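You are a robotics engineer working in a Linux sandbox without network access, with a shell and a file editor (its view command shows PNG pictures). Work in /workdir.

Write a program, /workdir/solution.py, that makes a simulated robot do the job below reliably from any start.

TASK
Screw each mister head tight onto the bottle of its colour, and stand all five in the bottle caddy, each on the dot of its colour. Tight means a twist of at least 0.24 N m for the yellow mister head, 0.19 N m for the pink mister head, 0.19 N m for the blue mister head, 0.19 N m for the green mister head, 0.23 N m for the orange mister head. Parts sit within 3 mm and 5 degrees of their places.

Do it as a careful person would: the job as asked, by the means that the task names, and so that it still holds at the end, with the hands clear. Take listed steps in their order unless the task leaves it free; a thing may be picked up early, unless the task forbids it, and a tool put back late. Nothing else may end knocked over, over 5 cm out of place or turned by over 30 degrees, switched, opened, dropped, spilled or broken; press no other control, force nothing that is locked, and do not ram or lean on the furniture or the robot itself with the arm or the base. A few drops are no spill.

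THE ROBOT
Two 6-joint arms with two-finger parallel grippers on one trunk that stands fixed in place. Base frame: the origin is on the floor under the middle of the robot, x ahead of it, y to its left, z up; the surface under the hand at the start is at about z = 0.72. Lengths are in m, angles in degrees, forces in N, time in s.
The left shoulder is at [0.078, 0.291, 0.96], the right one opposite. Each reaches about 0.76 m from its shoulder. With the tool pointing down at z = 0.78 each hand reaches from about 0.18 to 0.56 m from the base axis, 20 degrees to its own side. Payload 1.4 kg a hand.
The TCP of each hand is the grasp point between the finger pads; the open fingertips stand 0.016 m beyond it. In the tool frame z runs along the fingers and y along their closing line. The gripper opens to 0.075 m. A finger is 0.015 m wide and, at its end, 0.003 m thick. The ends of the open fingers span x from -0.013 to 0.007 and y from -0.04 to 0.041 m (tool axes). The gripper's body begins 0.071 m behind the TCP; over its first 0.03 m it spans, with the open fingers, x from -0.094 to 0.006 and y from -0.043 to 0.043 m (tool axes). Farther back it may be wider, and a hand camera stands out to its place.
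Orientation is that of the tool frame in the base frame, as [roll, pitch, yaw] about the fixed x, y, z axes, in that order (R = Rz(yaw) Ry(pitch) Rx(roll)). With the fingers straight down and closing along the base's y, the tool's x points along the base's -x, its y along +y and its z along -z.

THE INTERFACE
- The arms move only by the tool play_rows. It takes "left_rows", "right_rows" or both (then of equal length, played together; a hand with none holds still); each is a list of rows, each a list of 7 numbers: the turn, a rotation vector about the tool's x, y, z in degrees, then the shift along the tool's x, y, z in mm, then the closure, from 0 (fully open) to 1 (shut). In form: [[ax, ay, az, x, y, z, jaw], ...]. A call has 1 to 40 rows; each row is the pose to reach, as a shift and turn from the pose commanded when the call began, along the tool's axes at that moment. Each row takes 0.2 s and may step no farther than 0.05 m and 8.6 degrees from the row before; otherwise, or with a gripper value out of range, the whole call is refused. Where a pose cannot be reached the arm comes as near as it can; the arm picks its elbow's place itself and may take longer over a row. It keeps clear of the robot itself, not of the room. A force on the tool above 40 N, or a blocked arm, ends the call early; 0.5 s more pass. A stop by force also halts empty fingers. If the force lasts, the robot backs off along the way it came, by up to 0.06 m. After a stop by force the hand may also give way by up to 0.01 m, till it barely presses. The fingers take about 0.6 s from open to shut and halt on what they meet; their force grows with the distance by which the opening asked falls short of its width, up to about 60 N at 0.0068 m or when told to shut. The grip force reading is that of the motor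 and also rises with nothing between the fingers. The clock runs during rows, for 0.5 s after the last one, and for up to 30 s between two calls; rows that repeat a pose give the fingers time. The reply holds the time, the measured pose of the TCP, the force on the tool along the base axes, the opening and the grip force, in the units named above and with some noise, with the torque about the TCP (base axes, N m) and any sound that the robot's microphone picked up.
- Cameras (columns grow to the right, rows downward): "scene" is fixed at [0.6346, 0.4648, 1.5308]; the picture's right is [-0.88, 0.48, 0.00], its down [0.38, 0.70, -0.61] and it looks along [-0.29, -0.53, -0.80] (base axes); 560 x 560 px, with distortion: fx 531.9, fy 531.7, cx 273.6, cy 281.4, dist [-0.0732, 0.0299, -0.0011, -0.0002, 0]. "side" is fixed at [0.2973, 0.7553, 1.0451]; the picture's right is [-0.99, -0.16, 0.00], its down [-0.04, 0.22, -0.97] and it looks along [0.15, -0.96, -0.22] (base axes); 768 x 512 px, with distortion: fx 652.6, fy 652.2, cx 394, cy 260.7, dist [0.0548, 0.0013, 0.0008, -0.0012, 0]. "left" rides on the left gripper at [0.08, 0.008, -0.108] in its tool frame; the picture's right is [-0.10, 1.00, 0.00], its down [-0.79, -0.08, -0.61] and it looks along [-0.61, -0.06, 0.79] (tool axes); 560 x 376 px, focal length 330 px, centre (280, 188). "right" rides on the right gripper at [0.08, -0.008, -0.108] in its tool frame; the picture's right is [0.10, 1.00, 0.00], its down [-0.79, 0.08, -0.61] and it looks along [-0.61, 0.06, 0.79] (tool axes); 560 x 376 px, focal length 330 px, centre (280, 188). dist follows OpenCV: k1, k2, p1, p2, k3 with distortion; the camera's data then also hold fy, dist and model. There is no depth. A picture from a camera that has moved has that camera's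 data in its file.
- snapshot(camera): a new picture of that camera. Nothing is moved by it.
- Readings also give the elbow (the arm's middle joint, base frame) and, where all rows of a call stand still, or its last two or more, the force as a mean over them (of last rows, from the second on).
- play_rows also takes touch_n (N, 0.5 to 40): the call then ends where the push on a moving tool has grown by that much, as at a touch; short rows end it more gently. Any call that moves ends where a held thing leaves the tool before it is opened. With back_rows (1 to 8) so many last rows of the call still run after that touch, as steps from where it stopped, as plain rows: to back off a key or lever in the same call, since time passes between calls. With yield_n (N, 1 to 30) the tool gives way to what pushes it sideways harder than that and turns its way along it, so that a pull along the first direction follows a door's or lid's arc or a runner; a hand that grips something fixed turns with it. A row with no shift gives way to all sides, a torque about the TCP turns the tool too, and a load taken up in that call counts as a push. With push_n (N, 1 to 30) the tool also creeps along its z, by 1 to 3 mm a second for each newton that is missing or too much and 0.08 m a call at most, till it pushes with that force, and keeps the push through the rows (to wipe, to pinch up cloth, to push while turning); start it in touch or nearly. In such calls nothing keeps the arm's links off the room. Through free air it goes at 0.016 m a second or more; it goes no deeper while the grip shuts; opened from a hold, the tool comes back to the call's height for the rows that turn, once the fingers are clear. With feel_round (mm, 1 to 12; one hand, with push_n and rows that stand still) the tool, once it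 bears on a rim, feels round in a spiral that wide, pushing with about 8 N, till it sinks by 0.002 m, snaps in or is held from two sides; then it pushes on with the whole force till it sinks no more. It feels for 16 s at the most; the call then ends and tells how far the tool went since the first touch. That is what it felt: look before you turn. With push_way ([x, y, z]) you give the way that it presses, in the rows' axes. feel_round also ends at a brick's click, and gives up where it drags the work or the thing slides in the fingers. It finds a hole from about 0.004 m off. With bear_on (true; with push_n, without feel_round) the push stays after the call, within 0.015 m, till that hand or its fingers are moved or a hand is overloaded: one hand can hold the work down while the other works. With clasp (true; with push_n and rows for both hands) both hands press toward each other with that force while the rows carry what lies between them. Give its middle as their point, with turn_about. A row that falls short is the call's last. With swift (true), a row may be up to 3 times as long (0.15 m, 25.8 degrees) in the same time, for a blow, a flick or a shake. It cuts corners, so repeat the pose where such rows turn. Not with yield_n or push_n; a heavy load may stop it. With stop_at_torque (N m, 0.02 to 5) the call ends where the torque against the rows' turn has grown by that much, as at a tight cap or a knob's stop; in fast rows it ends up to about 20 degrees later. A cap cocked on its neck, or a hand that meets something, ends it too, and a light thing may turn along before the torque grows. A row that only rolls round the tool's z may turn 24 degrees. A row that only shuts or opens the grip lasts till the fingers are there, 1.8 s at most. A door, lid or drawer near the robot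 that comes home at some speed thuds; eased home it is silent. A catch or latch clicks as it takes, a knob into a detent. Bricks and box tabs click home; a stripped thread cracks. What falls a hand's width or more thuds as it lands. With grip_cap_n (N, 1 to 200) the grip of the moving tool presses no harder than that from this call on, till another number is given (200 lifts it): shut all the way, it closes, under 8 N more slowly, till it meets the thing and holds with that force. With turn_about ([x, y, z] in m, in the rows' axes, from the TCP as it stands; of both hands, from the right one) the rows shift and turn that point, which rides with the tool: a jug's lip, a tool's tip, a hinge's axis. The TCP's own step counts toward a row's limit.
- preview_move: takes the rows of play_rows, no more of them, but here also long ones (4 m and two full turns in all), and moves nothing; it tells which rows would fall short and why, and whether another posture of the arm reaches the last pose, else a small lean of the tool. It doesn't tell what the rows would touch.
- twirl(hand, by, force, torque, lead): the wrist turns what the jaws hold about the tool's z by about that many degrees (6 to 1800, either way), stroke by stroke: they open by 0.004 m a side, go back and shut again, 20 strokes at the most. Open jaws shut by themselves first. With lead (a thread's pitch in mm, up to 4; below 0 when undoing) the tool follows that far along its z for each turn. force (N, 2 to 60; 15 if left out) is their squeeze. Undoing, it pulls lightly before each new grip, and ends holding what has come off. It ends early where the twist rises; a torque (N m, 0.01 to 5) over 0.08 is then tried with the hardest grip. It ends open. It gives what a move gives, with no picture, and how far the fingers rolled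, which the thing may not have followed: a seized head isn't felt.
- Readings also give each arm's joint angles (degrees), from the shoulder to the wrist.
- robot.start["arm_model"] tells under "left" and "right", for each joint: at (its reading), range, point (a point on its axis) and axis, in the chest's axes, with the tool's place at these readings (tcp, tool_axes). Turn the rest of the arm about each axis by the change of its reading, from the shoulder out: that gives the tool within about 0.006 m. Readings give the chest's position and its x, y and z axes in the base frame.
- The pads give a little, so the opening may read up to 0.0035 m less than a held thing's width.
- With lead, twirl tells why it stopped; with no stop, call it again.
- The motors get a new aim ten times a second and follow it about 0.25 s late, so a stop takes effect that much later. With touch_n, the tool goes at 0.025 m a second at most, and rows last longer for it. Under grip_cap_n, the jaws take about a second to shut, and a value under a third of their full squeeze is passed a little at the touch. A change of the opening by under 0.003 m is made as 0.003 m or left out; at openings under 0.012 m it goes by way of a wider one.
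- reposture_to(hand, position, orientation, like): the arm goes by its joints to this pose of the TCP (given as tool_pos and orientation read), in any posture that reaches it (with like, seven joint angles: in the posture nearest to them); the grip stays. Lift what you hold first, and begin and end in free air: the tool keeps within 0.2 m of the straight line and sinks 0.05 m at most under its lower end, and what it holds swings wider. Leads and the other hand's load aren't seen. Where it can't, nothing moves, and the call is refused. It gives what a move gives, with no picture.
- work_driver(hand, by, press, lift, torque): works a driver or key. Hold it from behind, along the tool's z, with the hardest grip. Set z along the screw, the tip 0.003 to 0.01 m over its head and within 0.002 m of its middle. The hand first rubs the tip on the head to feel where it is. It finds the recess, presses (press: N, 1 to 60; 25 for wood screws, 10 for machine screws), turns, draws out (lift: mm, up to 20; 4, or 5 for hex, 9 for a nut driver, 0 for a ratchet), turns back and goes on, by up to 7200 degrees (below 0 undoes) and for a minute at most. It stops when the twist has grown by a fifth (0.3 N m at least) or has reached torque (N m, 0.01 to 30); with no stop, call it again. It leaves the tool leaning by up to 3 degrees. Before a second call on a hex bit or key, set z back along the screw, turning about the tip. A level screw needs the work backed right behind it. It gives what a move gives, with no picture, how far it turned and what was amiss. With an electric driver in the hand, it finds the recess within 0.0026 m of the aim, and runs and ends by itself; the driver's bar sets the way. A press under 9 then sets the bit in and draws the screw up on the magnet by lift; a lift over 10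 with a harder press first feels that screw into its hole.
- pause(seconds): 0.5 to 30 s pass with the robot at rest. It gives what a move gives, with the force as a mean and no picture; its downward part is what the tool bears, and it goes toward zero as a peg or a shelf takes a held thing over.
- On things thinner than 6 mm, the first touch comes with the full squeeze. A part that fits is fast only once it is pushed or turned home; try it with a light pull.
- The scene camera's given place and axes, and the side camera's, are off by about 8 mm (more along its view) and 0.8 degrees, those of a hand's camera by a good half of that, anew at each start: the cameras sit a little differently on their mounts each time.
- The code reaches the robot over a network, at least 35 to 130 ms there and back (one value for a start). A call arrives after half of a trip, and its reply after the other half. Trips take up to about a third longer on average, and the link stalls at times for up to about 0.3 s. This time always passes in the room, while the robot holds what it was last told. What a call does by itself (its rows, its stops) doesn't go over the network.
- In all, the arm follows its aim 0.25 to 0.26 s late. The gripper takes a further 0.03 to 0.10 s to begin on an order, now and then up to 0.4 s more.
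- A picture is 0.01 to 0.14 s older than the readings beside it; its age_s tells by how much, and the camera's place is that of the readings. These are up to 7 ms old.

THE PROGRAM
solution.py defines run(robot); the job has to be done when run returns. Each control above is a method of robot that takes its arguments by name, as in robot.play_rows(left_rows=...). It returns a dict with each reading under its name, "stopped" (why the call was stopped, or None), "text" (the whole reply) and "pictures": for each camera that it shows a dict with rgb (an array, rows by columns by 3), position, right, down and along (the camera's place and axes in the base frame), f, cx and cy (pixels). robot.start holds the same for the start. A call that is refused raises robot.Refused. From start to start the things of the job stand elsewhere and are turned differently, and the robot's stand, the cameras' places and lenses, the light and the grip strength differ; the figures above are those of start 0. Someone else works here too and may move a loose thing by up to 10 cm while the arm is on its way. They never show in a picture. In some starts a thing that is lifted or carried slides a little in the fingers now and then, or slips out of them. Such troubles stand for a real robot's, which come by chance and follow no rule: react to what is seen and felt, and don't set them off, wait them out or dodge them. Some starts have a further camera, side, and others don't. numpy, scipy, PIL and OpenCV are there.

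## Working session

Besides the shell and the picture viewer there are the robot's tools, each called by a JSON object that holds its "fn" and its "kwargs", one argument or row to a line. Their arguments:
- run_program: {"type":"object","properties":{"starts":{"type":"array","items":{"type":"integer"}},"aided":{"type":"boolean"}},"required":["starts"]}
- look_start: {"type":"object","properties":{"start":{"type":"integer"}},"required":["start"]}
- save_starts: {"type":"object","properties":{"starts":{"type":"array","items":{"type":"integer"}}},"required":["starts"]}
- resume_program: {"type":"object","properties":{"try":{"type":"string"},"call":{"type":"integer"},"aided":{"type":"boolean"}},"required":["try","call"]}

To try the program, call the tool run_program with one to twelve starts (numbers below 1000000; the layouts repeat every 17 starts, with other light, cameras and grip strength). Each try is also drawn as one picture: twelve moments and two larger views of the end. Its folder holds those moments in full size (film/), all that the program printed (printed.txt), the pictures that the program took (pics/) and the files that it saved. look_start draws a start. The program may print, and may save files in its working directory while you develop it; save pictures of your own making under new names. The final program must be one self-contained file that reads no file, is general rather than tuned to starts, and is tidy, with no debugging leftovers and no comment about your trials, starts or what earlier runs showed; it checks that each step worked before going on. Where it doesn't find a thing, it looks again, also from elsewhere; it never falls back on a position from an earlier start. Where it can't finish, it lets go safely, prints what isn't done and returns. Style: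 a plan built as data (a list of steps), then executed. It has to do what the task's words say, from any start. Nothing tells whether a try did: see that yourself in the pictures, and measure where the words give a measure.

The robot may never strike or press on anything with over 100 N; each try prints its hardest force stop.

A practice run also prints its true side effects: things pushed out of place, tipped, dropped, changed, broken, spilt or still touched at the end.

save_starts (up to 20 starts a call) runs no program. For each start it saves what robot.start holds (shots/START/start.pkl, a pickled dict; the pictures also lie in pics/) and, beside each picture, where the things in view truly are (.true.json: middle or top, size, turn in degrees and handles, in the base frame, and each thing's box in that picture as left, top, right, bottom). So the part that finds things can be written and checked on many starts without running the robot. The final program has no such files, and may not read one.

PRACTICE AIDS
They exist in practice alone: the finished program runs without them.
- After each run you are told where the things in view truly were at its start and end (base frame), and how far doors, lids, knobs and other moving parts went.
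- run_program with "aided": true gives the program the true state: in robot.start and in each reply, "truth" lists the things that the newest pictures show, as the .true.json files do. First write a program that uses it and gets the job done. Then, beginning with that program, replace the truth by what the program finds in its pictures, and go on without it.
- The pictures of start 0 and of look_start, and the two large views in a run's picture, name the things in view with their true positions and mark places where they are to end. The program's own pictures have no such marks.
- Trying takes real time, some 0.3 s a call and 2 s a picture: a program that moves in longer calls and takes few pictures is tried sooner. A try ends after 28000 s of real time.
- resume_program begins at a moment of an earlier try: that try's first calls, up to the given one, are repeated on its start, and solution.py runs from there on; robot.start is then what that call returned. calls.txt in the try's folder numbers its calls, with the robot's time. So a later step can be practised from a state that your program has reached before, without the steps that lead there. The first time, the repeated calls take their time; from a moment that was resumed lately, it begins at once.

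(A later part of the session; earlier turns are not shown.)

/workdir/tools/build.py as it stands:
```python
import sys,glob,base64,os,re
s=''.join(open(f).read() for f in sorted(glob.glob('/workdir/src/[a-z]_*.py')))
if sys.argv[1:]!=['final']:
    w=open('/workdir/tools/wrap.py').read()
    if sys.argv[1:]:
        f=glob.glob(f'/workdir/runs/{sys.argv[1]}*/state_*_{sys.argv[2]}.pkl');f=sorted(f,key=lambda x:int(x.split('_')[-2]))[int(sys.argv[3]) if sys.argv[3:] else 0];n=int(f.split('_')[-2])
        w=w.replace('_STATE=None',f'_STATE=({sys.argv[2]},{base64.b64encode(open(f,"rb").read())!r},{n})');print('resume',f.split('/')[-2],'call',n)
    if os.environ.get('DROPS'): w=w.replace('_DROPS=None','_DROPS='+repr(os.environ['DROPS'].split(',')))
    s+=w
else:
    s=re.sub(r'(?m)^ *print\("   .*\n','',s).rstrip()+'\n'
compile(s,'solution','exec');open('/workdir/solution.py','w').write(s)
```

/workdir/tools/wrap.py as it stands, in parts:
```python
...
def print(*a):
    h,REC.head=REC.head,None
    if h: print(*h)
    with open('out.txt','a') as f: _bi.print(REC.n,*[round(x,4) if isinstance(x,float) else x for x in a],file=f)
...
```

{"fn": "run_program", "kwargs": {
  "starts": [1001,1002,1003,1004,1005,1006,1007,1008,1009,1010],
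  "aided": false
}}

```text
start 1001: the program ran to its end; ended at 898 s after 494 calls; force stops 0; side effects: none; picture: runs/025_start1001/film.png
truly, at the start (base frame, m): bottle caddy middle [0.44, 0.032, 0.74], turned -91.0 degrees; yellow mister bottle middle [0.342, 0.258, 0.766], turned -99.0 degrees; pink mister bottle middle [0.558, 0.142, 0.766], turned -95.0 degrees; blue mister bottle middle [0.264, 0.264, 0.766], turned -83.0 degrees; green mister bottle middle [0.543, 0.226, 0.766], turned -89.0 degrees; orange mister bottle middle [0.436, 0.206, 0.766], turned -87.0 degrees; yellow mister head middle [0.429, -0.189, 0.794], turned -86.0 degrees; pink mister head middle [0.301, -0.15, 0.794], turned 94.0 degrees; blue mister head middle [0.468, -0.139, 0.794], turned 94.0 degrees; green mister head middle [0.346, -0.194, 0.794], turned -86.0 degrees; orange mister head middle [0.385, -0.145, 0.794], turned 94.0 degrees; battery pack middle [0.418, 0.407, 0.736], turned -90.0 degrees; battery cover middle [0.414, 0.498, 0.727], turned -90.0 degrees; screen cloth middle [0.501, -0.467, 0.741], its own corners [[0.494, -0.351, 0.721], [0.483, -0.453, 0.721], [0.431, -0.604, 0.721], [0.548, -0.413, 0.747]], 26% lying open; blue arcade button middle [0.483, 0.445, 0.734], turned -90.0 degrees; red arcade button middle [0.483, 0.509, 0.734], turned -90.0 degrees
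truly, at the end (base frame, m): bottle caddy middle [0.44, 0.032, 0.74], turned -91.0 degrees; yellow mister bottle middle [0.474, 0.098, 0.77], turned 64.0 degrees; pink mister bottle middle [0.473, 0.032, 0.77], turned -142.0 degrees; blue mister bottle middle [0.473, -0.037, 0.77], turned 77.0 degrees; green mister bottle middle [0.407, 0.1, 0.77], turned 176.0 degrees; orange mister bottle middle [0.405, -0.037, 0.77], turned 75.0 degrees; yellow mister head middle [0.478, 0.11, 0.795], turned -105.0 degrees; pink mister head middle [0.484, 0.026, 0.795], turned 150.0 degrees; blue mister head middle [0.476, -0.049, 0.795], turned 105.0 degrees; green mister head middle [0.4, 0.089, 0.795], turned 60.0 degrees; orange mister head middle [0.411, -0.047, 0.795], turned 121.0 degrees; battery pack middle [0.418, 0.407, 0.736], turned -90.0 degrees; battery cover middle [0.414, 0.498, 0.727], turned -90.0 degrees; blue arcade button middle [0.483, 0.445, 0.734], turned -90.0 degrees; screen cloth middle [0.501, -0.467, 0.741], its own corners [[0.494, -0.351, 0.721], [0.483, -0.453, 0.721], [0.431, -0.604, 0.721], [0.548, -0.413, 0.747]], 26% lying open; red arcade button middle [0.483, 0.509, 0.734], turned -90.0 degrees

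start 1002: the program ran to its end; ended at 952 s after 558 calls; force stops 0; side effects: none; picture: runs/025_start1002/film.png
truly, at the start (base frame, m): bottle caddy middle [0.463, 0.032, 0.74], turned -86.0 degrees; yellow mister bottle middle [0.342, 0.258, 0.766], turned -99.0 degrees; pink mister bottle middle [0.564, 0.192, 0.766], turned -88.0 degrees; blue mister bottle middle [0.258, 0.219, 0.766], turned -82.0 degrees; green mister bottle middle [0.487, 0.258, 0.766], turned -99.0 degrees; orange mister bottle middle [0.414, 0.208, 0.766], turned -81.0 degrees; yellow mister head middle [0.371, -0.185, 0.794], turned -93.0 degrees; pink mister head middle [0.247, -0.133, 0.794], turned 87.0 degrees; blue mister head middle [0.415, -0.141, 0.794], turned 87.0 degrees; green mister head middle [0.287, -0.181, 0.794], turned -93.0 degrees; orange mister head middle [0.331, -0.137, 0.794], turned 87.0 degrees; drip stand middle [0.33, -0.16, 0.768], turned -93.0 degrees; battery cover middle [0.414, 0.498, 0.727], turned -90.0 degrees; battery pack middle [0.418, 0.407, 0.736], turned -90.0 degrees; blue arcade button middle [0.483, 0.445, 0.734], turned -90.0 degrees; red arcade button middle [0.483, 0.509, 0.734], turned -90.0 degrees
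truly, at the end (base frame, m): bottle caddy middle [0.463, 0.032, 0.74], turned -86.0 degrees; yellow mister bottle middle [0.492, 0.102, 0.77], turned 14.0 degrees; pink mister bottle middle [0.497, 0.034, 0.77], turned -99.0 degrees; blue mister bottle middle [0.502, -0.033, 0.77], turned -41.0 degrees; green mister bottle middle [0.425, 0.098, 0.77], turned 152.0 degrees; orange mister bottle middle [0.434, -0.039, 0.77], turned -143.0 degrees; yellow mister head middle [0.504, 0.102, 0.795], turned 179.0 degrees; pink mister head middle [0.509, 0.031, 0.795], turned 165.0 degrees; blue mister head middle [0.499, -0.045, 0.795], turned 75.0 degrees; green mister head middle [0.418, 0.087, 0.795], turned 60.0 degrees; orange mister head middle [0.44, -0.05, 0.795], turned 120.0 degrees; battery pack middle [0.418, 0.407, 0.736], turned -90.0 degrees; battery cover middle [0.414, 0.498, 0.727], turned -90.0 degrees; blue arcade button middle [0.483, 0.445, 0.734], turned -90.0 degrees; drip stand middle [0.33, -0.16, 0.768], turned -93.0 degrees; red arcade button middle [0.483, 0.509, 0.734], turned -90.0 degrees

start 1003: the program ran to its end; ended at 928 s after 536 calls; force stops 0; side effects: none; picture: runs/025_start1003/film.png
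truly, at the start (base frame, m): bottle caddy middle [0.396, 0.046, 0.74], turned -99.0 degrees; yellow mister bottle middle [0.342, 0.258, 0.766], turned -99.0 degrees; pink mister bottle middle [0.544, 0.097, 0.766], turned -114.0 degrees; blue mister bottle middle [0.257, 0.256, 0.766], turned -94.0 degrees; green mister bottle middle [0.544, 0.228, 0.766], turned -100.0 degrees; orange mister bottle middle [0.428, 0.247, 0.766], turned -102.0 degrees; yellow mister head middle [0.435, -0.18, 0.794], turned -90.0 degrees; pink mister head middle [0.31, -0.132, 0.794], turned 90.0 degrees; blue mister head middle [0.478, -0.133, 0.794], turned 90.0 degrees; green mister head middle [0.351, -0.179, 0.794], turned -90.0 degrees; orange mister head middle [0.394, -0.133, 0.794], turned 90.0 degrees; drip stand middle [0.394, -0.156, 0.768], turned -90.0 degrees; battery pack middle [0.418, 0.407, 0.736], turned -90.0 degrees; battery cover middle [0.414, 0.498, 0.727], turned -90.0 degrees; blue arcade button middle [0.483, 0.445, 0.734], turned -90.0 degrees; red arcade button middle [0.483, 0.509, 0.734], turned -90.0 degrees
truly, at the end (base frame, m): bottle caddy middle [0.396, 0.046, 0.74], turned -99.0 degrees; yellow mister bottle middle [0.441, 0.109, 0.77], turned 21.0 degrees; pink mister bottle middle [0.429, 0.041, 0.77], turned -129.0 degrees; blue mister bottle middle [0.419, -0.026, 0.77], turned -41.0 degrees; green mister bottle middle [0.372, 0.12, 0.77], turned 47.0 degrees; orange mister bottle middle [0.352, -0.015, 0.77], turned 177.0 degrees; yellow mister head middle [0.447, 0.12, 0.795], turned -120.0 degrees; pink mister head middle [0.44, 0.034, 0.795], turned 150.0 degrees; blue mister head middle [0.428, -0.034, 0.795], turned 135.0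 degrees; green mister head middle [0.36, 0.123, 0.795], turned -15.0 degrees; orange mister head middle [0.355, -0.028, 0.795], turned 105.0 degrees; battery pack middle [0.418, 0.407, 0.736], turned -90.0 degrees; battery cover middle [0.414, 0.498, 0.727], turned -90.0 degrees; blue arcade button middle [0.483, 0.445, 0.734], turned -90.0 degrees; red arcade button middle [0.483, 0.509, 0.734], turned -90.0 degrees; screen cloth middle [0.501, -0.467, 0.741], its own corners [[0.494, -0.351, 0.721], [0.483, -0.453, 0.721], [0.431, -0.604, 0.721], [0.548, -0.413, 0.747]], 26% lying open

start 1004: the program ran to its end; ended at 1002 s after 553 calls; force stops 0; side effects: none; picture: runs/025_start1004/film.png
truly, at the start (base frame, m): bottle caddy middle [0.438, 0.045, 0.74], turned -89.0 degrees; yellow mister bottle middle [0.342, 0.258, 0.766], turned -99.0 degrees; pink mister bottle middle [0.57, 0.211, 0.766], turned -99.0 degrees; blue mister bottle middle [0.263, 0.213, 0.766], turned -67.0 degrees; green mister bottle middle [0.487, 0.258, 0.766], turned -99.0 degrees; orange mister bottle middle [0.414, 0.208, 0.766], turned -81.0 degrees; yellow mister head middle [0.487, -0.189, 0.794], turned -79.0 degrees; pink mister head middle [0.354, -0.168, 0.794], turned 101.0 degrees; blue mister head middle [0.519, -0.135, 0.794], turned 101.0 degrees; green mister head middle [0.404, -0.205, 0.794], turned -79.0 degrees; orange mister head middle [0.437, -0.151, 0.794], turned 101.0 degrees; battery pack middle [0.418, 0.407, 0.736], turned -90.0 degrees; battery cover middle [0.414, 0.498, 0.727], turned -90.0 degrees; blue arcade button middle [0.483, 0.445, 0.734], turned -90.0 degrees; red arcade button middle [0.483, 0.509, 0.734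], turned -90.0 degrees; white arcade button middle [0.513, 0.385, 0.734], turned -90.0 degrees
truly, at the end (base frame, m): bottle caddy middle [0.438, 0.045, 0.74], turned -89.0 degrees; yellow mister bottle middle [0.472, 0.114, 0.77], turned -93.0 degrees; pink mister bottle middle [0.473, 0.046, 0.77], turned -175.0 degrees; blue mister bottle middle [0.473, -0.024, 0.77], turned 3.0 degrees; green mister bottle middle [0.404, 0.113, 0.77], turned 124.0 degrees; orange mister bottle middle [0.407, -0.023, 0.77], turned 110.0 degrees; yellow mister head middle [0.475, 0.126, 0.795], turned -106.0 degrees; pink mister head middle [0.484, 0.039, 0.795], turned 150.0 degrees; blue mister head middle [0.484, -0.03, 0.795], turned 150.0 degrees; green mister head middle [0.398, 0.102, 0.795], turned 60.0 degrees; orange mister head middle [0.398, -0.014, 0.795], turned -45.0 degrees; battery pack middle [0.418, 0.407, 0.736], turned -90.0 degrees; battery cover middle [0.414, 0.498, 0.727], turned -90.0 degrees; blue arcade button middle [0.483, 0.445, 0.734], turned -90.0 degrees; screen cloth middle [0.501, -0.467, 0.741], its own corners [[0.494, -0.351, 0.721], [0.483, -0.453, 0.721], [0.431, -0.604, 0.721], [0.548, -0.413, 0.747]], 26% lying open; red arcade button middle [0.483, 0.509, 0.734], turned -90.0 degrees

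start 1005: the program ran to its end; ended at 936 s after 529 calls; force stops 0; side effects: none; picture: runs/025_start1005/film.png
truly, at the start (base frame, m): bottle caddy middle [0.381, 0.044, 0.74], turned -99.0 degrees; yellow mister bottle middle [0.342, 0.258, 0.766], turned -99.0 degrees; pink mister bottle middle [0.574, 0.098, 0.766], turned -96.0 degrees; blue mister bottle middle [0.257, 0.232, 0.766], turned -72.0 degrees; green mister bottle middle [0.548, 0.183, 0.766], turned -69.0 degrees; orange mister bottle middle [0.413, 0.207, 0.766], turned -90.0 degrees; yellow mister head middle [0.495, -0.178, 0.794], turned -80.0 degrees; pink mister head middle [0.363, -0.153, 0.794], turned 100.0 degrees; blue mister head middle [0.528, -0.125, 0.794], turned 100.0 degrees; green mister head middle [0.412, -0.192, 0.794], turned -80.0 degrees; orange mister head middle [0.446, -0.139, 0.794], turned 100.0 degrees; drip stand middle [0.449, -0.162, 0.768], turned -80.0 degrees; battery pack middle [0.418, 0.407, 0.736], turned -90.0 degrees; white arcade button middle [0.513, 0.385, 0.734], turned -90.0 degrees; blue arcade button middle [0.483, 0.445, 0.734], turned -90.0 degrees; white arcade button middle [0.578, 0.385, 0.734], turned -90.0 degrees
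truly, at the end (base frame, m): bottle caddy middle [0.381, 0.044, 0.74], turned -99.0 degrees; yellow mister bottle middle [0.426, 0.106, 0.77], turned 62.0 degrees; pink mister bottle middle [0.415, 0.038, 0.77], turned -144.0 degrees; blue mister bottle middle [0.406, -0.028, 0.77], turned -32.0 degrees; green mister bottle middle [0.358, 0.116, 0.77], turned 44.0 degrees; orange mister bottle middle [0.337, -0.017, 0.77], turned 175.0 degrees; yellow mister head middle [0.432, 0.117, 0.795], turned -120.0 degrees; pink mister head middle [0.426, 0.031, 0.795], turned 150.0 degrees; blue mister head middle [0.415, -0.037, 0.795], turned 135.0 degrees; green mister head middle [0.351, 0.127, 0.795], turned -60.0 degrees; orange mister head middle [0.328, -0.008, 0.795], turned -45.0 degrees; battery pack middle [0.418, 0.407, 0.736], turned -90.0 degrees; blue arcade button middle [0.483, 0.445, 0.734], turned -90.0 degrees; screen cloth middle [0.501, -0.467, 0.741], its own corners [[0.494, -0.351, 0.721], [0.483, -0.453, 0.721], [0.431, -0.604, 0.721], [0.548, -0.413, 0.747]], 26% lying open; red arcade button middle [0.483, 0.509, 0.734], turned -90.0 degrees; white arcade button middle [0.513, 0.385, 0.734], turned -90.0 degrees

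start 1006: the program ran to its end; ended at 992 s after 556 calls; force stops 0; side effects: none; picture: runs/025_start1006/film.png
truly, at the start (base frame, m): bottle caddy middle [0.39, 0.032, 0.74], turned -68.0 degrees; yellow mister bottle middle [0.342, 0.258, 0.766], turned -99.0 degrees; pink mister bottle middle [0.574, 0.24, 0.766], turned -67.0 degrees; blue mister bottle middle [0.258, 0.233, 0.766], turned -89.0 degrees; green mister bottle middle [0.487, 0.258, 0.766], turned -99.0 degrees; orange mister bottle middle [0.414, 0.208, 0.766], turned -81.0 degrees; yellow mister head middle [0.521, -0.203, 0.794], turned -94.0 degrees; pink mister head middle [0.398, -0.148, 0.794], turned 86.0 degrees; blue mister head middle [0.566, -0.159, 0.794], turned 86.0 degrees; green mister head middle [0.437, -0.197, 0.794], turned -94.0 degrees; orange mister head middle [0.482, -0.153, 0.794], turned 86.0 degrees; battery cover middle [0.414, 0.498, 0.727], turned -90.0 degrees; battery pack middle [0.418, 0.407, 0.736], turned -90.0 degrees; blue arcade button middle [0.483, 0.445, 0.734], turned -90.0 degrees; red arcade button middle [0.483, 0.509, 0.734], turned -90.0 degrees; screen cloth middle [0.501, -0.467, 0.741], its own corners [[0.494, -0.351, 0.721], [0.483, -0.453, 0.721], [0.431, -0.604, 0.721], [0.548, -0.413, 0.747]], 26% lying open
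truly, at the end (base frame, m): bottle caddy middle [0.39, 0.032, 0.74], turned -68.0 degrees; yellow mister bottle middle [0.397, 0.109, 0.77], turned -90.0 degrees; pink mister bottle middle [0.423, 0.046, 0.77], turned -68.0 degrees; blue mister bottle middle [0.447, -0.019, 0.77], turned -49.0 degrees; green mister bottle middle [0.334, 0.083, 0.77], turned -137.0 degrees; orange mister bottle middle [0.383, -0.044, 0.77], turned -176.0 degrees; yellow mister head middle [0.404, 0.12, 0.795], turned -119.0 degrees; pink mister head middle [0.432, 0.055, 0.795], turned -135.0 degrees; blue mister head middle [0.456, -0.028, 0.795], turned 135.0 degrees; green mister head middle [0.345, 0.077, 0.795], turned 150.0 degrees; orange mister head middle [0.392, -0.053, 0.795], turned 136.0 degrees; battery pack middle [0.418, 0.407, 0.736], turned -90.0 degrees; blue arcade button middle [0.483, 0.445, 0.734], turned -90.0 degrees; screen cloth middle [0.501, -0.467, 0.741], its own corners [[0.494, -0.351, 0.721], [0.483, -0.453, 0.721], [0.431, -0.604, 0.721], [0.548, -0.413, 0.747]], 26% lying open; red arcade button middle [0.483, 0.509, 0.734], turned -90.0 degrees; white arcade button middle [0.513, 0.385, 0.734], turned -90.0 degrees
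bring bottle: the pink bottle slipped out of the left hand

start 1007: the program ran to its end; ended at 946 s after 513 calls; force stops 0; side effects: none; picture: runs/025_start1007/film.png
truly, at the start (base frame, m): bottle caddy middle [0.395, 0.04, 0.74], turned -98.0 degrees; yellow mister bottle middle [0.342, 0.258, 0.766], turned -99.0 degrees; pink mister bottle middle [0.561, 0.144, 0.766], turned -100.0 degrees; blue mister bottle middle [0.263, 0.247, 0.766], turned -75.0 degrees; green mister bottle middle [0.494, 0.237, 0.766], turned -117.0 degrees; orange mister bottle middle [0.414, 0.208, 0.766], turned -81.0 degrees; yellow mister head middle [0.407, -0.195, 0.794], turned -97.0 degrees; pink mister head middle [0.288, -0.133, 0.794], turned 83.0 degrees; blue mister head middle [0.455, -0.154, 0.794], turned 83.0 degrees; green mister head middle [0.324, -0.184, 0.794], turned -97.0 degrees; orange mister head middle [0.371, -0.143, 0.794], turned 83.0 degrees; screen cloth middle [0.501, -0.467, 0.741], its own corners [[0.494, -0.351, 0.721], [0.483, -0.453, 0.721], [0.431, -0.604, 0.721], [0.548, -0.413, 0.747]], 26% lying open; battery cover middle [0.414, 0.498, 0.727], turned -90.0 degrees; battery pack middle [0.418, 0.407, 0.736], turned -90.0 degrees; blue arcade button middle [0.483, 0.445, 0.734], turned -90.0 degrees; red arcade button middle [0.483, 0.509, 0.734], turned -90.0 degrees
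truly, at the end (base frame, m): bottle caddy middle [0.395, 0.04, 0.74], turned -98.0 degrees; yellow mister bottle middle [0.437, 0.101, 0.77], turned 87.0 degrees; pink mister bottle middle [0.428, 0.035, 0.77], turned -145.0 degrees; blue mister bottle middle [0.418, -0.032, 0.77], turned 10.0 degrees; green mister bottle middle [0.372, 0.113, 0.77], turned -48.0 degrees; orange mister bottle middle [0.351, -0.022, 0.77], turned -57.0 degrees; yellow mister head middle [0.441, 0.114, 0.795], turned -105.0 degrees; pink mister head middle [0.439, 0.029, 0.795], turned 150.0 degrees; blue mister head middle [0.427, -0.041, 0.795], turned 135.0 degrees; green mister head middle [0.366, 0.102, 0.795], turned 59.0 degrees; orange mister head middle [0.339, -0.019, 0.795], turned -15.0 degrees; battery pack middle [0.418, 0.407, 0.736], turned -90.0 degrees; battery cover middle [0.414, 0.498, 0.727], turned -90.0 degrees; blue arcade button middle [0.483, 0.445, 0.734], turned -90.0 degrees; screen cloth middle [0.501, -0.467, 0.741], its own corners [[0.494, -0.351, 0.721], [0.483, -0.453, 0.721], [0.431, -0.604, 0.721], [0.548, -0.413, 0.747]], 26% lying open; red arcade button middle [0.483, 0.509, 0.734], turned -90.0 degrees

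start 1008: the program ran to its end; ended at 968 s after 566 calls; force stops 0; side effects: none; picture: runs/025_start1008/film.png
truly, at the start (base frame, m): bottle caddy middle [0.375, 0.046, 0.74], turned -92.0 degrees; yellow mister bottle middle [0.34, 0.253, 0.766], turned -94.0 degrees; pink mister bottle middle [0.525, 0.153, 0.766], turned -87.0 degrees; blue mister bottle middle [0.26, 0.233, 0.766], turned -71.0 degrees; green mister bottle middle [0.508, 0.259, 0.766], turned -113.0 degrees; orange mister bottle middle [0.413, 0.235, 0.766], turned -86.0 degrees; yellow mister head middle [0.529, -0.17, 0.794], turned -87.0 degrees; pink mister head middle [0.4, -0.13, 0.794], turned 93.0 degrees; blue mister head middle [0.568, -0.121, 0.794], turned 93.0 degrees; green mister head middle [0.445, -0.175, 0.794], turned -87.0 degrees; orange mister head middle [0.484, -0.126, 0.794], turned 93.0 degrees; battery pack middle [0.418, 0.407, 0.736], turned -90.0 degrees; screen cloth middle [0.501, -0.467, 0.741], its own corners [[0.494, -0.351, 0.721], [0.483, -0.453, 0.721], [0.431, -0.604, 0.721], [0.548, -0.413, 0.747]], 26% lying open; white arcade button middle [0.513, 0.385, 0.734], turned -90.0 degrees; blue arcade button middle [0.483, 0.445, 0.734], turned -90.0 degrees; white arcade button middle [0.578, 0.385, 0.734], turned -90.0 degrees
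truly, at the end (base frame, m): bottle caddy middle [0.375, 0.046, 0.74], turned -92.0 degrees; yellow mister bottle middle [0.411, 0.113, 0.77], turned -113.0 degrees; pink mister bottle middle [0.408, 0.045, 0.77], turned 88.0 degrees; blue mister bottle middle [0.407, -0.024, 0.77], turned 14.0 degrees; green mister bottle middle [0.344, 0.115, 0.77], turned -138.0 degrees; orange mister bottle middle [0.338, -0.022, 0.77], turned -137.0 degrees; yellow mister head middle [0.418, 0.124, 0.795], turned -120.0 degrees; pink mister head middle [0.419, 0.039, 0.795], turned 150.0 degrees; blue mister head middle [0.416, -0.033, 0.795], turned 135.0 degrees; green mister head middle [0.332, 0.118, 0.795], turned -15.0 degrees; orange mister head middle [0.345, -0.033, 0.795], turned 120.0 degrees; battery pack middle [0.418, 0.407, 0.736], turned -90.0 degrees; battery cover middle [0.414, 0.498, 0.727], turned -90.0 degrees; blue arcade button middle [0.483, 0.445, 0.734], turned -90.0 degrees; screen cloth middle [0.501, -0.467, 0.741], its own corners [[0.494, -0.351, 0.721], [0.483, -0.453, 0.721], [0.431, -0.604, 0.721], [0.548, -0.413, 0.747]], 26% lying open; red arcade button middle [0.483, 0.509, 0.734], turned -90.0 degrees

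start 1009: the program ran to its end; ended at 983 s after 539 calls; force stops 0; side effects: none; picture: runs/025_start1009/film.png
truly, at the start (base frame, m): bottle caddy middle [0.479, 0.045, 0.74], turned -94.0 degrees; yellow mister bottle middle [0.442, 0.233, 0.766], turned -87.0 degrees; pink mister bottle middle [0.657, 0.097, 0.766], turned -101.0 degrees; blue mister bottle middle [0.354, 0.24, 0.766], turned -89.0 degrees; green mister bottle middle [0.591, 0.269, 0.766], turned -92.0 degrees; orange mister bottle middle [0.515, 0.204, 0.766], turned -91.0 degrees; yellow mister head middle [0.484, -0.168, 0.794], turned -86.0 degrees; pink mister head middle [0.355, -0.13, 0.794], turned 94.0 degrees; blue mister head middle [0.523, -0.119, 0.794], turned 94.0 degrees; green mister head middle [0.4, -0.174, 0.794], turned -86.0 degrees; orange mister head middle [0.439, -0.124, 0.794], turned 94.0 degrees; battery cover middle [0.514, 0.498, 0.727], turned -90.0 degrees; battery pack middle [0.518, 0.407, 0.736], turned -90.0 degrees; blue arcade button middle [0.583, 0.445, 0.734], turned -90.0 degrees; red arcade button middle [0.583, 0.509, 0.734], turned -90.0 degrees; screen cloth middle [0.601, -0.467, 0.741], its own corners [[0.594, -0.351, 0.721], [0.583, -0.453, 0.721], [0.531, -0.604, 0.721], [0.648, -0.413, 0.747]], 26% lying open
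truly, at the end (base frame, m): bottle caddy middle [0.479, 0.045, 0.74], turned -94.0 degrees; yellow mister bottle middle [0.518, 0.11, 0.77], turned 29.0 degrees; pink mister bottle middle [0.512, 0.042, 0.77], turned -144.0 degrees; blue mister bottle middle [0.507, -0.026, 0.77], turned 146.0 degrees; green mister bottle middle [0.45, 0.116, 0.77], turned 123.0 degrees; orange mister bottle middle [0.439, -0.021, 0.77], turned 69.0 degrees; yellow mister head middle [0.53, 0.107, 0.795], turned 166.0 degrees; pink mister head middle [0.523, 0.036, 0.795], turned 150.0 degrees; blue mister head middle [0.501, -0.037, 0.795], turned 60.0 degrees; green mister head middle [0.438, 0.116, 0.795], turned 1.0 degrees; orange mister head middle [0.43, -0.012, 0.795], turned -45.0 degrees; battery pack middle [0.518, 0.407, 0.736], turned -90.0 degrees; battery cover middle [0.514, 0.498, 0.727], turned -90.0 degrees; drip stand middle [0.44, -0.148, 0.768], turned -86.0 degrees; blue arcade button middle [0.583, 0.445, 0.734], turned -90.0 degrees; red arcade button middle [0.583, 0.509, 0.734], turned -90.0 degrees

start 1010: the program ran to its end; ended at 931 s after 523 calls; force stops 0; side effects: none; picture: runs/025_start1010/film.png
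truly, at the start (base frame, m): bottle caddy middle [0.403, 0.051, 0.74], turned -88.0 degrees; yellow mister bottle middle [0.342, 0.258, 0.766], turned -99.0 degrees; pink mister bottle middle [0.596, 0.111, 0.766], turned -114.0 degrees; blue mister bottle middle [0.264, 0.208, 0.766], turned -104.0 degrees; green mister bottle middle [0.502, 0.209, 0.766], turned -78.0 degrees; orange mister bottle middle [0.414, 0.208, 0.766], turned -81.0 degrees; yellow mister head middle [0.455, -0.181, 0.794], turned -81.0 degrees; pink mister head middle [0.323, -0.154, 0.794], turned 99.0 degrees; blue mister head middle [0.489, -0.129, 0.794], turned 99.0 degrees; green mister head middle [0.372, -0.194, 0.794], turned -81.0 degrees; orange mister head middle [0.406, -0.141, 0.794], turned 99.0 degrees; drip stand middle [0.41, -0.164, 0.768], turned -81.0 degrees; battery pack middle [0.418, 0.407, 0.736], turned -90.0 degrees; battery cover middle [0.414, 0.498, 0.727], turned -90.0 degrees; blue arcade button middle [0.483, 0.445, 0.734], turned -90.0 degrees; red arcade button middle [0.483, 0.509, 0.734], turned -90.0 degrees
truly, at the end (base frame, m): bottle caddy middle [0.403, 0.051, 0.74], turned -88.0 degrees; yellow mister bottle middle [0.433, 0.12, 0.77], turned 63.0 degrees; pink mister bottle middle [0.438, 0.052, 0.77], turned 178.0 degrees; blue mister bottle middle [0.439, -0.015, 0.77], turned -35.0 degrees; green mister bottle middle [0.366, 0.117, 0.77], turned 143.0 degrees; orange mister bottle middle [0.372, -0.019, 0.77], turned 148.0 degrees; yellow mister head middle [0.436, 0.133, 0.795], turned -104.0 degrees; pink mister head middle [0.449, 0.046, 0.795], turned 151.0 degrees; blue mister head middle [0.45, -0.021, 0.795], turned 151.0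 degrees; green mister head middle [0.36, 0.106, 0.795], turned 60.0 degrees; orange mister head middle [0.379, -0.03, 0.795], turned 121.0 degrees; battery pack middle [0.418, 0.407, 0.736], turned -90.0 degrees; battery cover middle [0.414, 0.498, 0.727], turned -90.0 degrees; blue arcade button middle [0.483, 0.445, 0.734], turned -90.0 degrees; screen cloth middle [0.501, -0.467, 0.741], its own corners [[0.494, -0.351, 0.721], [0.483, -0.453, 0.721], [0.431, -0.604, 0.721], [0.548, -0.413, 0.747]], 26% lying open; red arcade button middle [0.483, 0.509, 0.734], turned -90.0 degrees
```

```bash
cd /workdir; ls runs/025_start1001; for d in runs/025_*; do echo "$d: $(cat $d/printed.txt | tr '\n' ';')"; done; cat > /tmp/chk.py <<'E'
import numpy as np
R={1001:((.44,.032,-91),[(.474,.098),(.473,.032),(.473,-.037),(.407,.1),(.405,-.037)]),
1002:((.463,.032,-86),[(.492,.102),(.497,.034),(.502,-.033),(.425,.098),(.434,-.039)]),
1003:((.396,.046,-99),[(.441,.109),(.429,.041),(.419,-.026),(.372,.12),(.352,-.015)]),
1004:((.438,.045,-89),[(.472,.114),(.473,.046),(.473,-.024),(.404,.113),(.407,-.023)]),
1005:((.381,.044,-99),[(.426,.106),(.415,.038),(.406,-.028),(.358,.116),(.337,-.017)]),
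1006:((.39,.032,-68),[(.397,.109),(.423,.046),(.447,-.019),(.334,.083),(.383,-.044)]),
1007:((.395,.04,-98),[(.437,.101),(.428,.035),(.418,-.032),(.372,.113),(.351,-.022)]),
1008:((.375,.046,-92),[(.411,.113),(.408,.045),(.407,-.024),(.344,.115),(.338,-.022)]),
1009:((.479,.045,-94),[(.518,.11),(.512,.042),(.507,-.026),(.45,.116),(.439,-.021)]),
1010:((.403,.051,-88),[(.433,.12),(.438,.052),(.439,-.015),(.366,.117),(.372,-.019)])}
C=np.array([(-68,34),(0,34),(68,34),(-68,-34),(68,-34)])
for k,((x,y,a),P) in R.items():
    a=np.radians(a);M=np.array([[np.cos(a),-np.sin(a)],[np.sin(a),np.cos(a)]])
    L=(np.array(P)-[x,y])@M*1000
    print(k,np.linalg.norm(L-C,axis=1).round(1),(L-C).round(0).tolist())
E
python /tmp/chk.py
```

```text
calls.txt
film
film.png
pics
printed.txt
solution.py
runs/025_start1001: 
runs/025_start1002: 
runs/025_start1003: 
runs/025_start1004: 
runs/025_start1005: 
runs/025_start1006: bring bottle: the pink bottle slipped out of the left hand;
runs/025_start1007: 
runs/025_start1008: 
runs/025_start1009: 
runs/025_start1010: 
1001 [1.8 1.2 0.5 0.6 1.6] [[1.0, -1.0], [-1.0, -1.0], [0.0, 0.0], [1.0, -0.0], [2.0, 0.0]]
1002 [0.3 0.4 0.6 0.9 0.8] [[0.0, -0.0], [0.0, 0.0], [-0.0, 0.0], [-0.0, 1.0], [1.0, 0.0]]
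1003 [1.4 0.7 0.5 1.8 0.9] [[-1.0, 1.0], [-0.0, -1.0], [-0.0, -0.0], [-1.0, -1.0], [-1.0, 0.0]]
1004 [1.3 1.1 1.6 1.3 1.9] [[-0.0, 1.0], [-0.0, 1.0], [2.0, -0.0], [-1.0, 1.0], [-1.0, 2.0]]
1005 [0.8 0.8 2.1 0.5 0.9] [[-0.0, 1.0], [1.0, 1.0], [-1.0, 2.0], [0.0, 0.0], [-1.0, 0.0]]
1006 [1.5 1.9 0.7 1.2 1. ] [[-1.0, 1.0], [-1.0, 2.0], [1.0, -0.0], [-0.0, 1.0], [-0.0, -1.0]]
1007 [2.  0.7 1.2 1.5 1.1] [[2.0, -1.0], [0.0, -1.0], [0.0, -1.0], [-1.0, 1.0], [-0.0, -1.0]]
1008 [0.4 1.  0.9 0.6 1.4] [[-0.0, -0.0], [-0.0, -1.0], [1.0, 0.0], [0.0, 1.0], [1.0, -1.0]]
1009 [0.6 1.1 1.4 0.8 1.4] [[0.0, 0.0], [1.0, -1.0], [1.0, -1.0], [-1.0, 0.0], [1.0, -1.0]]
1010 [1.6 1.  0.8 1.  1. ] [[0.0, -2.0], [0.0, 1.0], [-1.0, -0.0], [1.0, -1.0], [1.0, 1.0]]
```

View /workdir/runs/025_start1006/film.png

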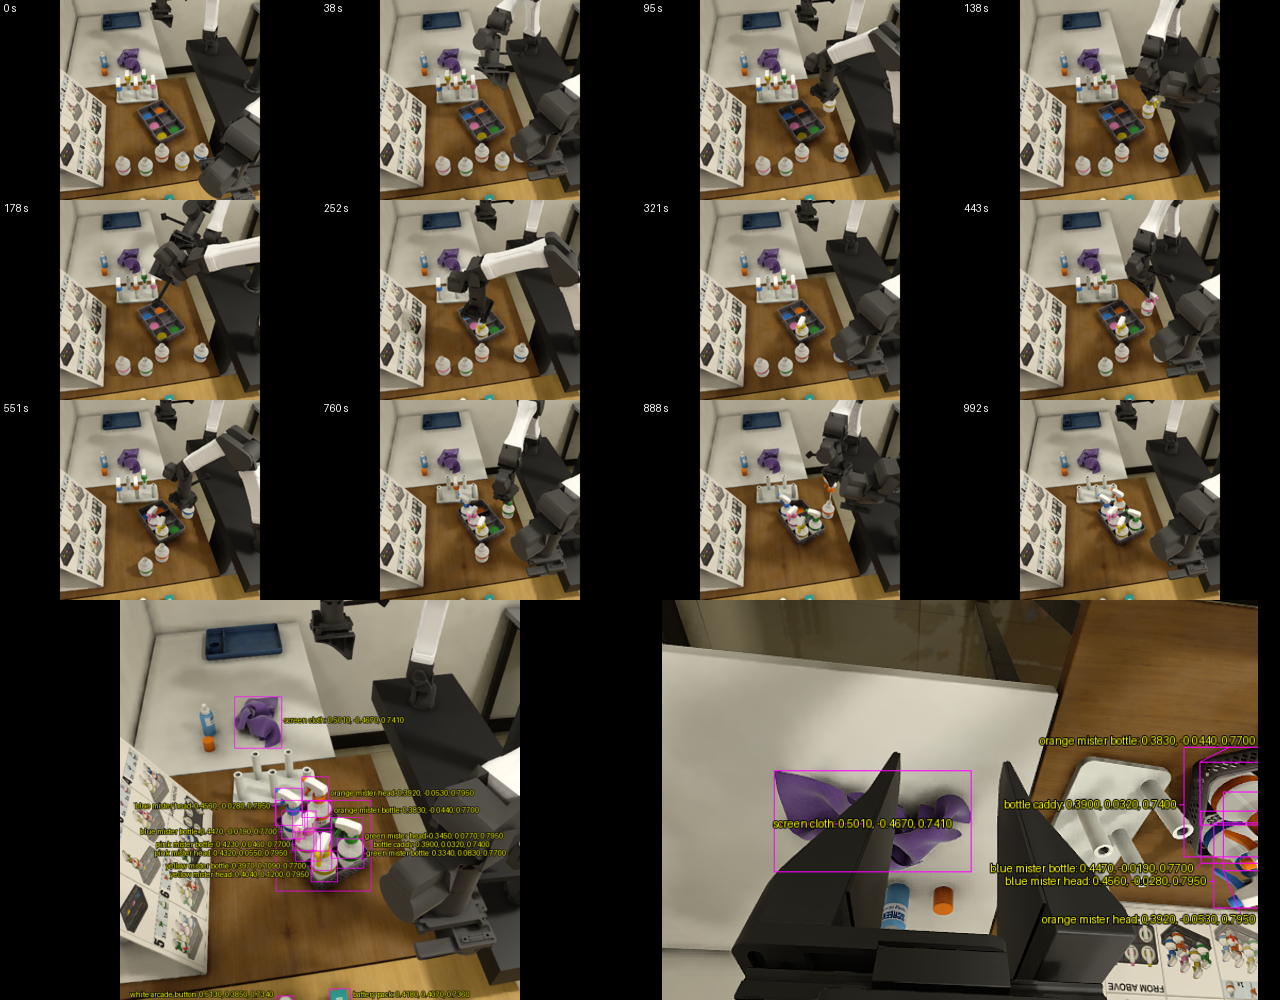

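```bash
cd /workdir; DROPS=head,head,head python tools/build.py; grep -c "Timer(3300" solution.py
```

```text
1
```

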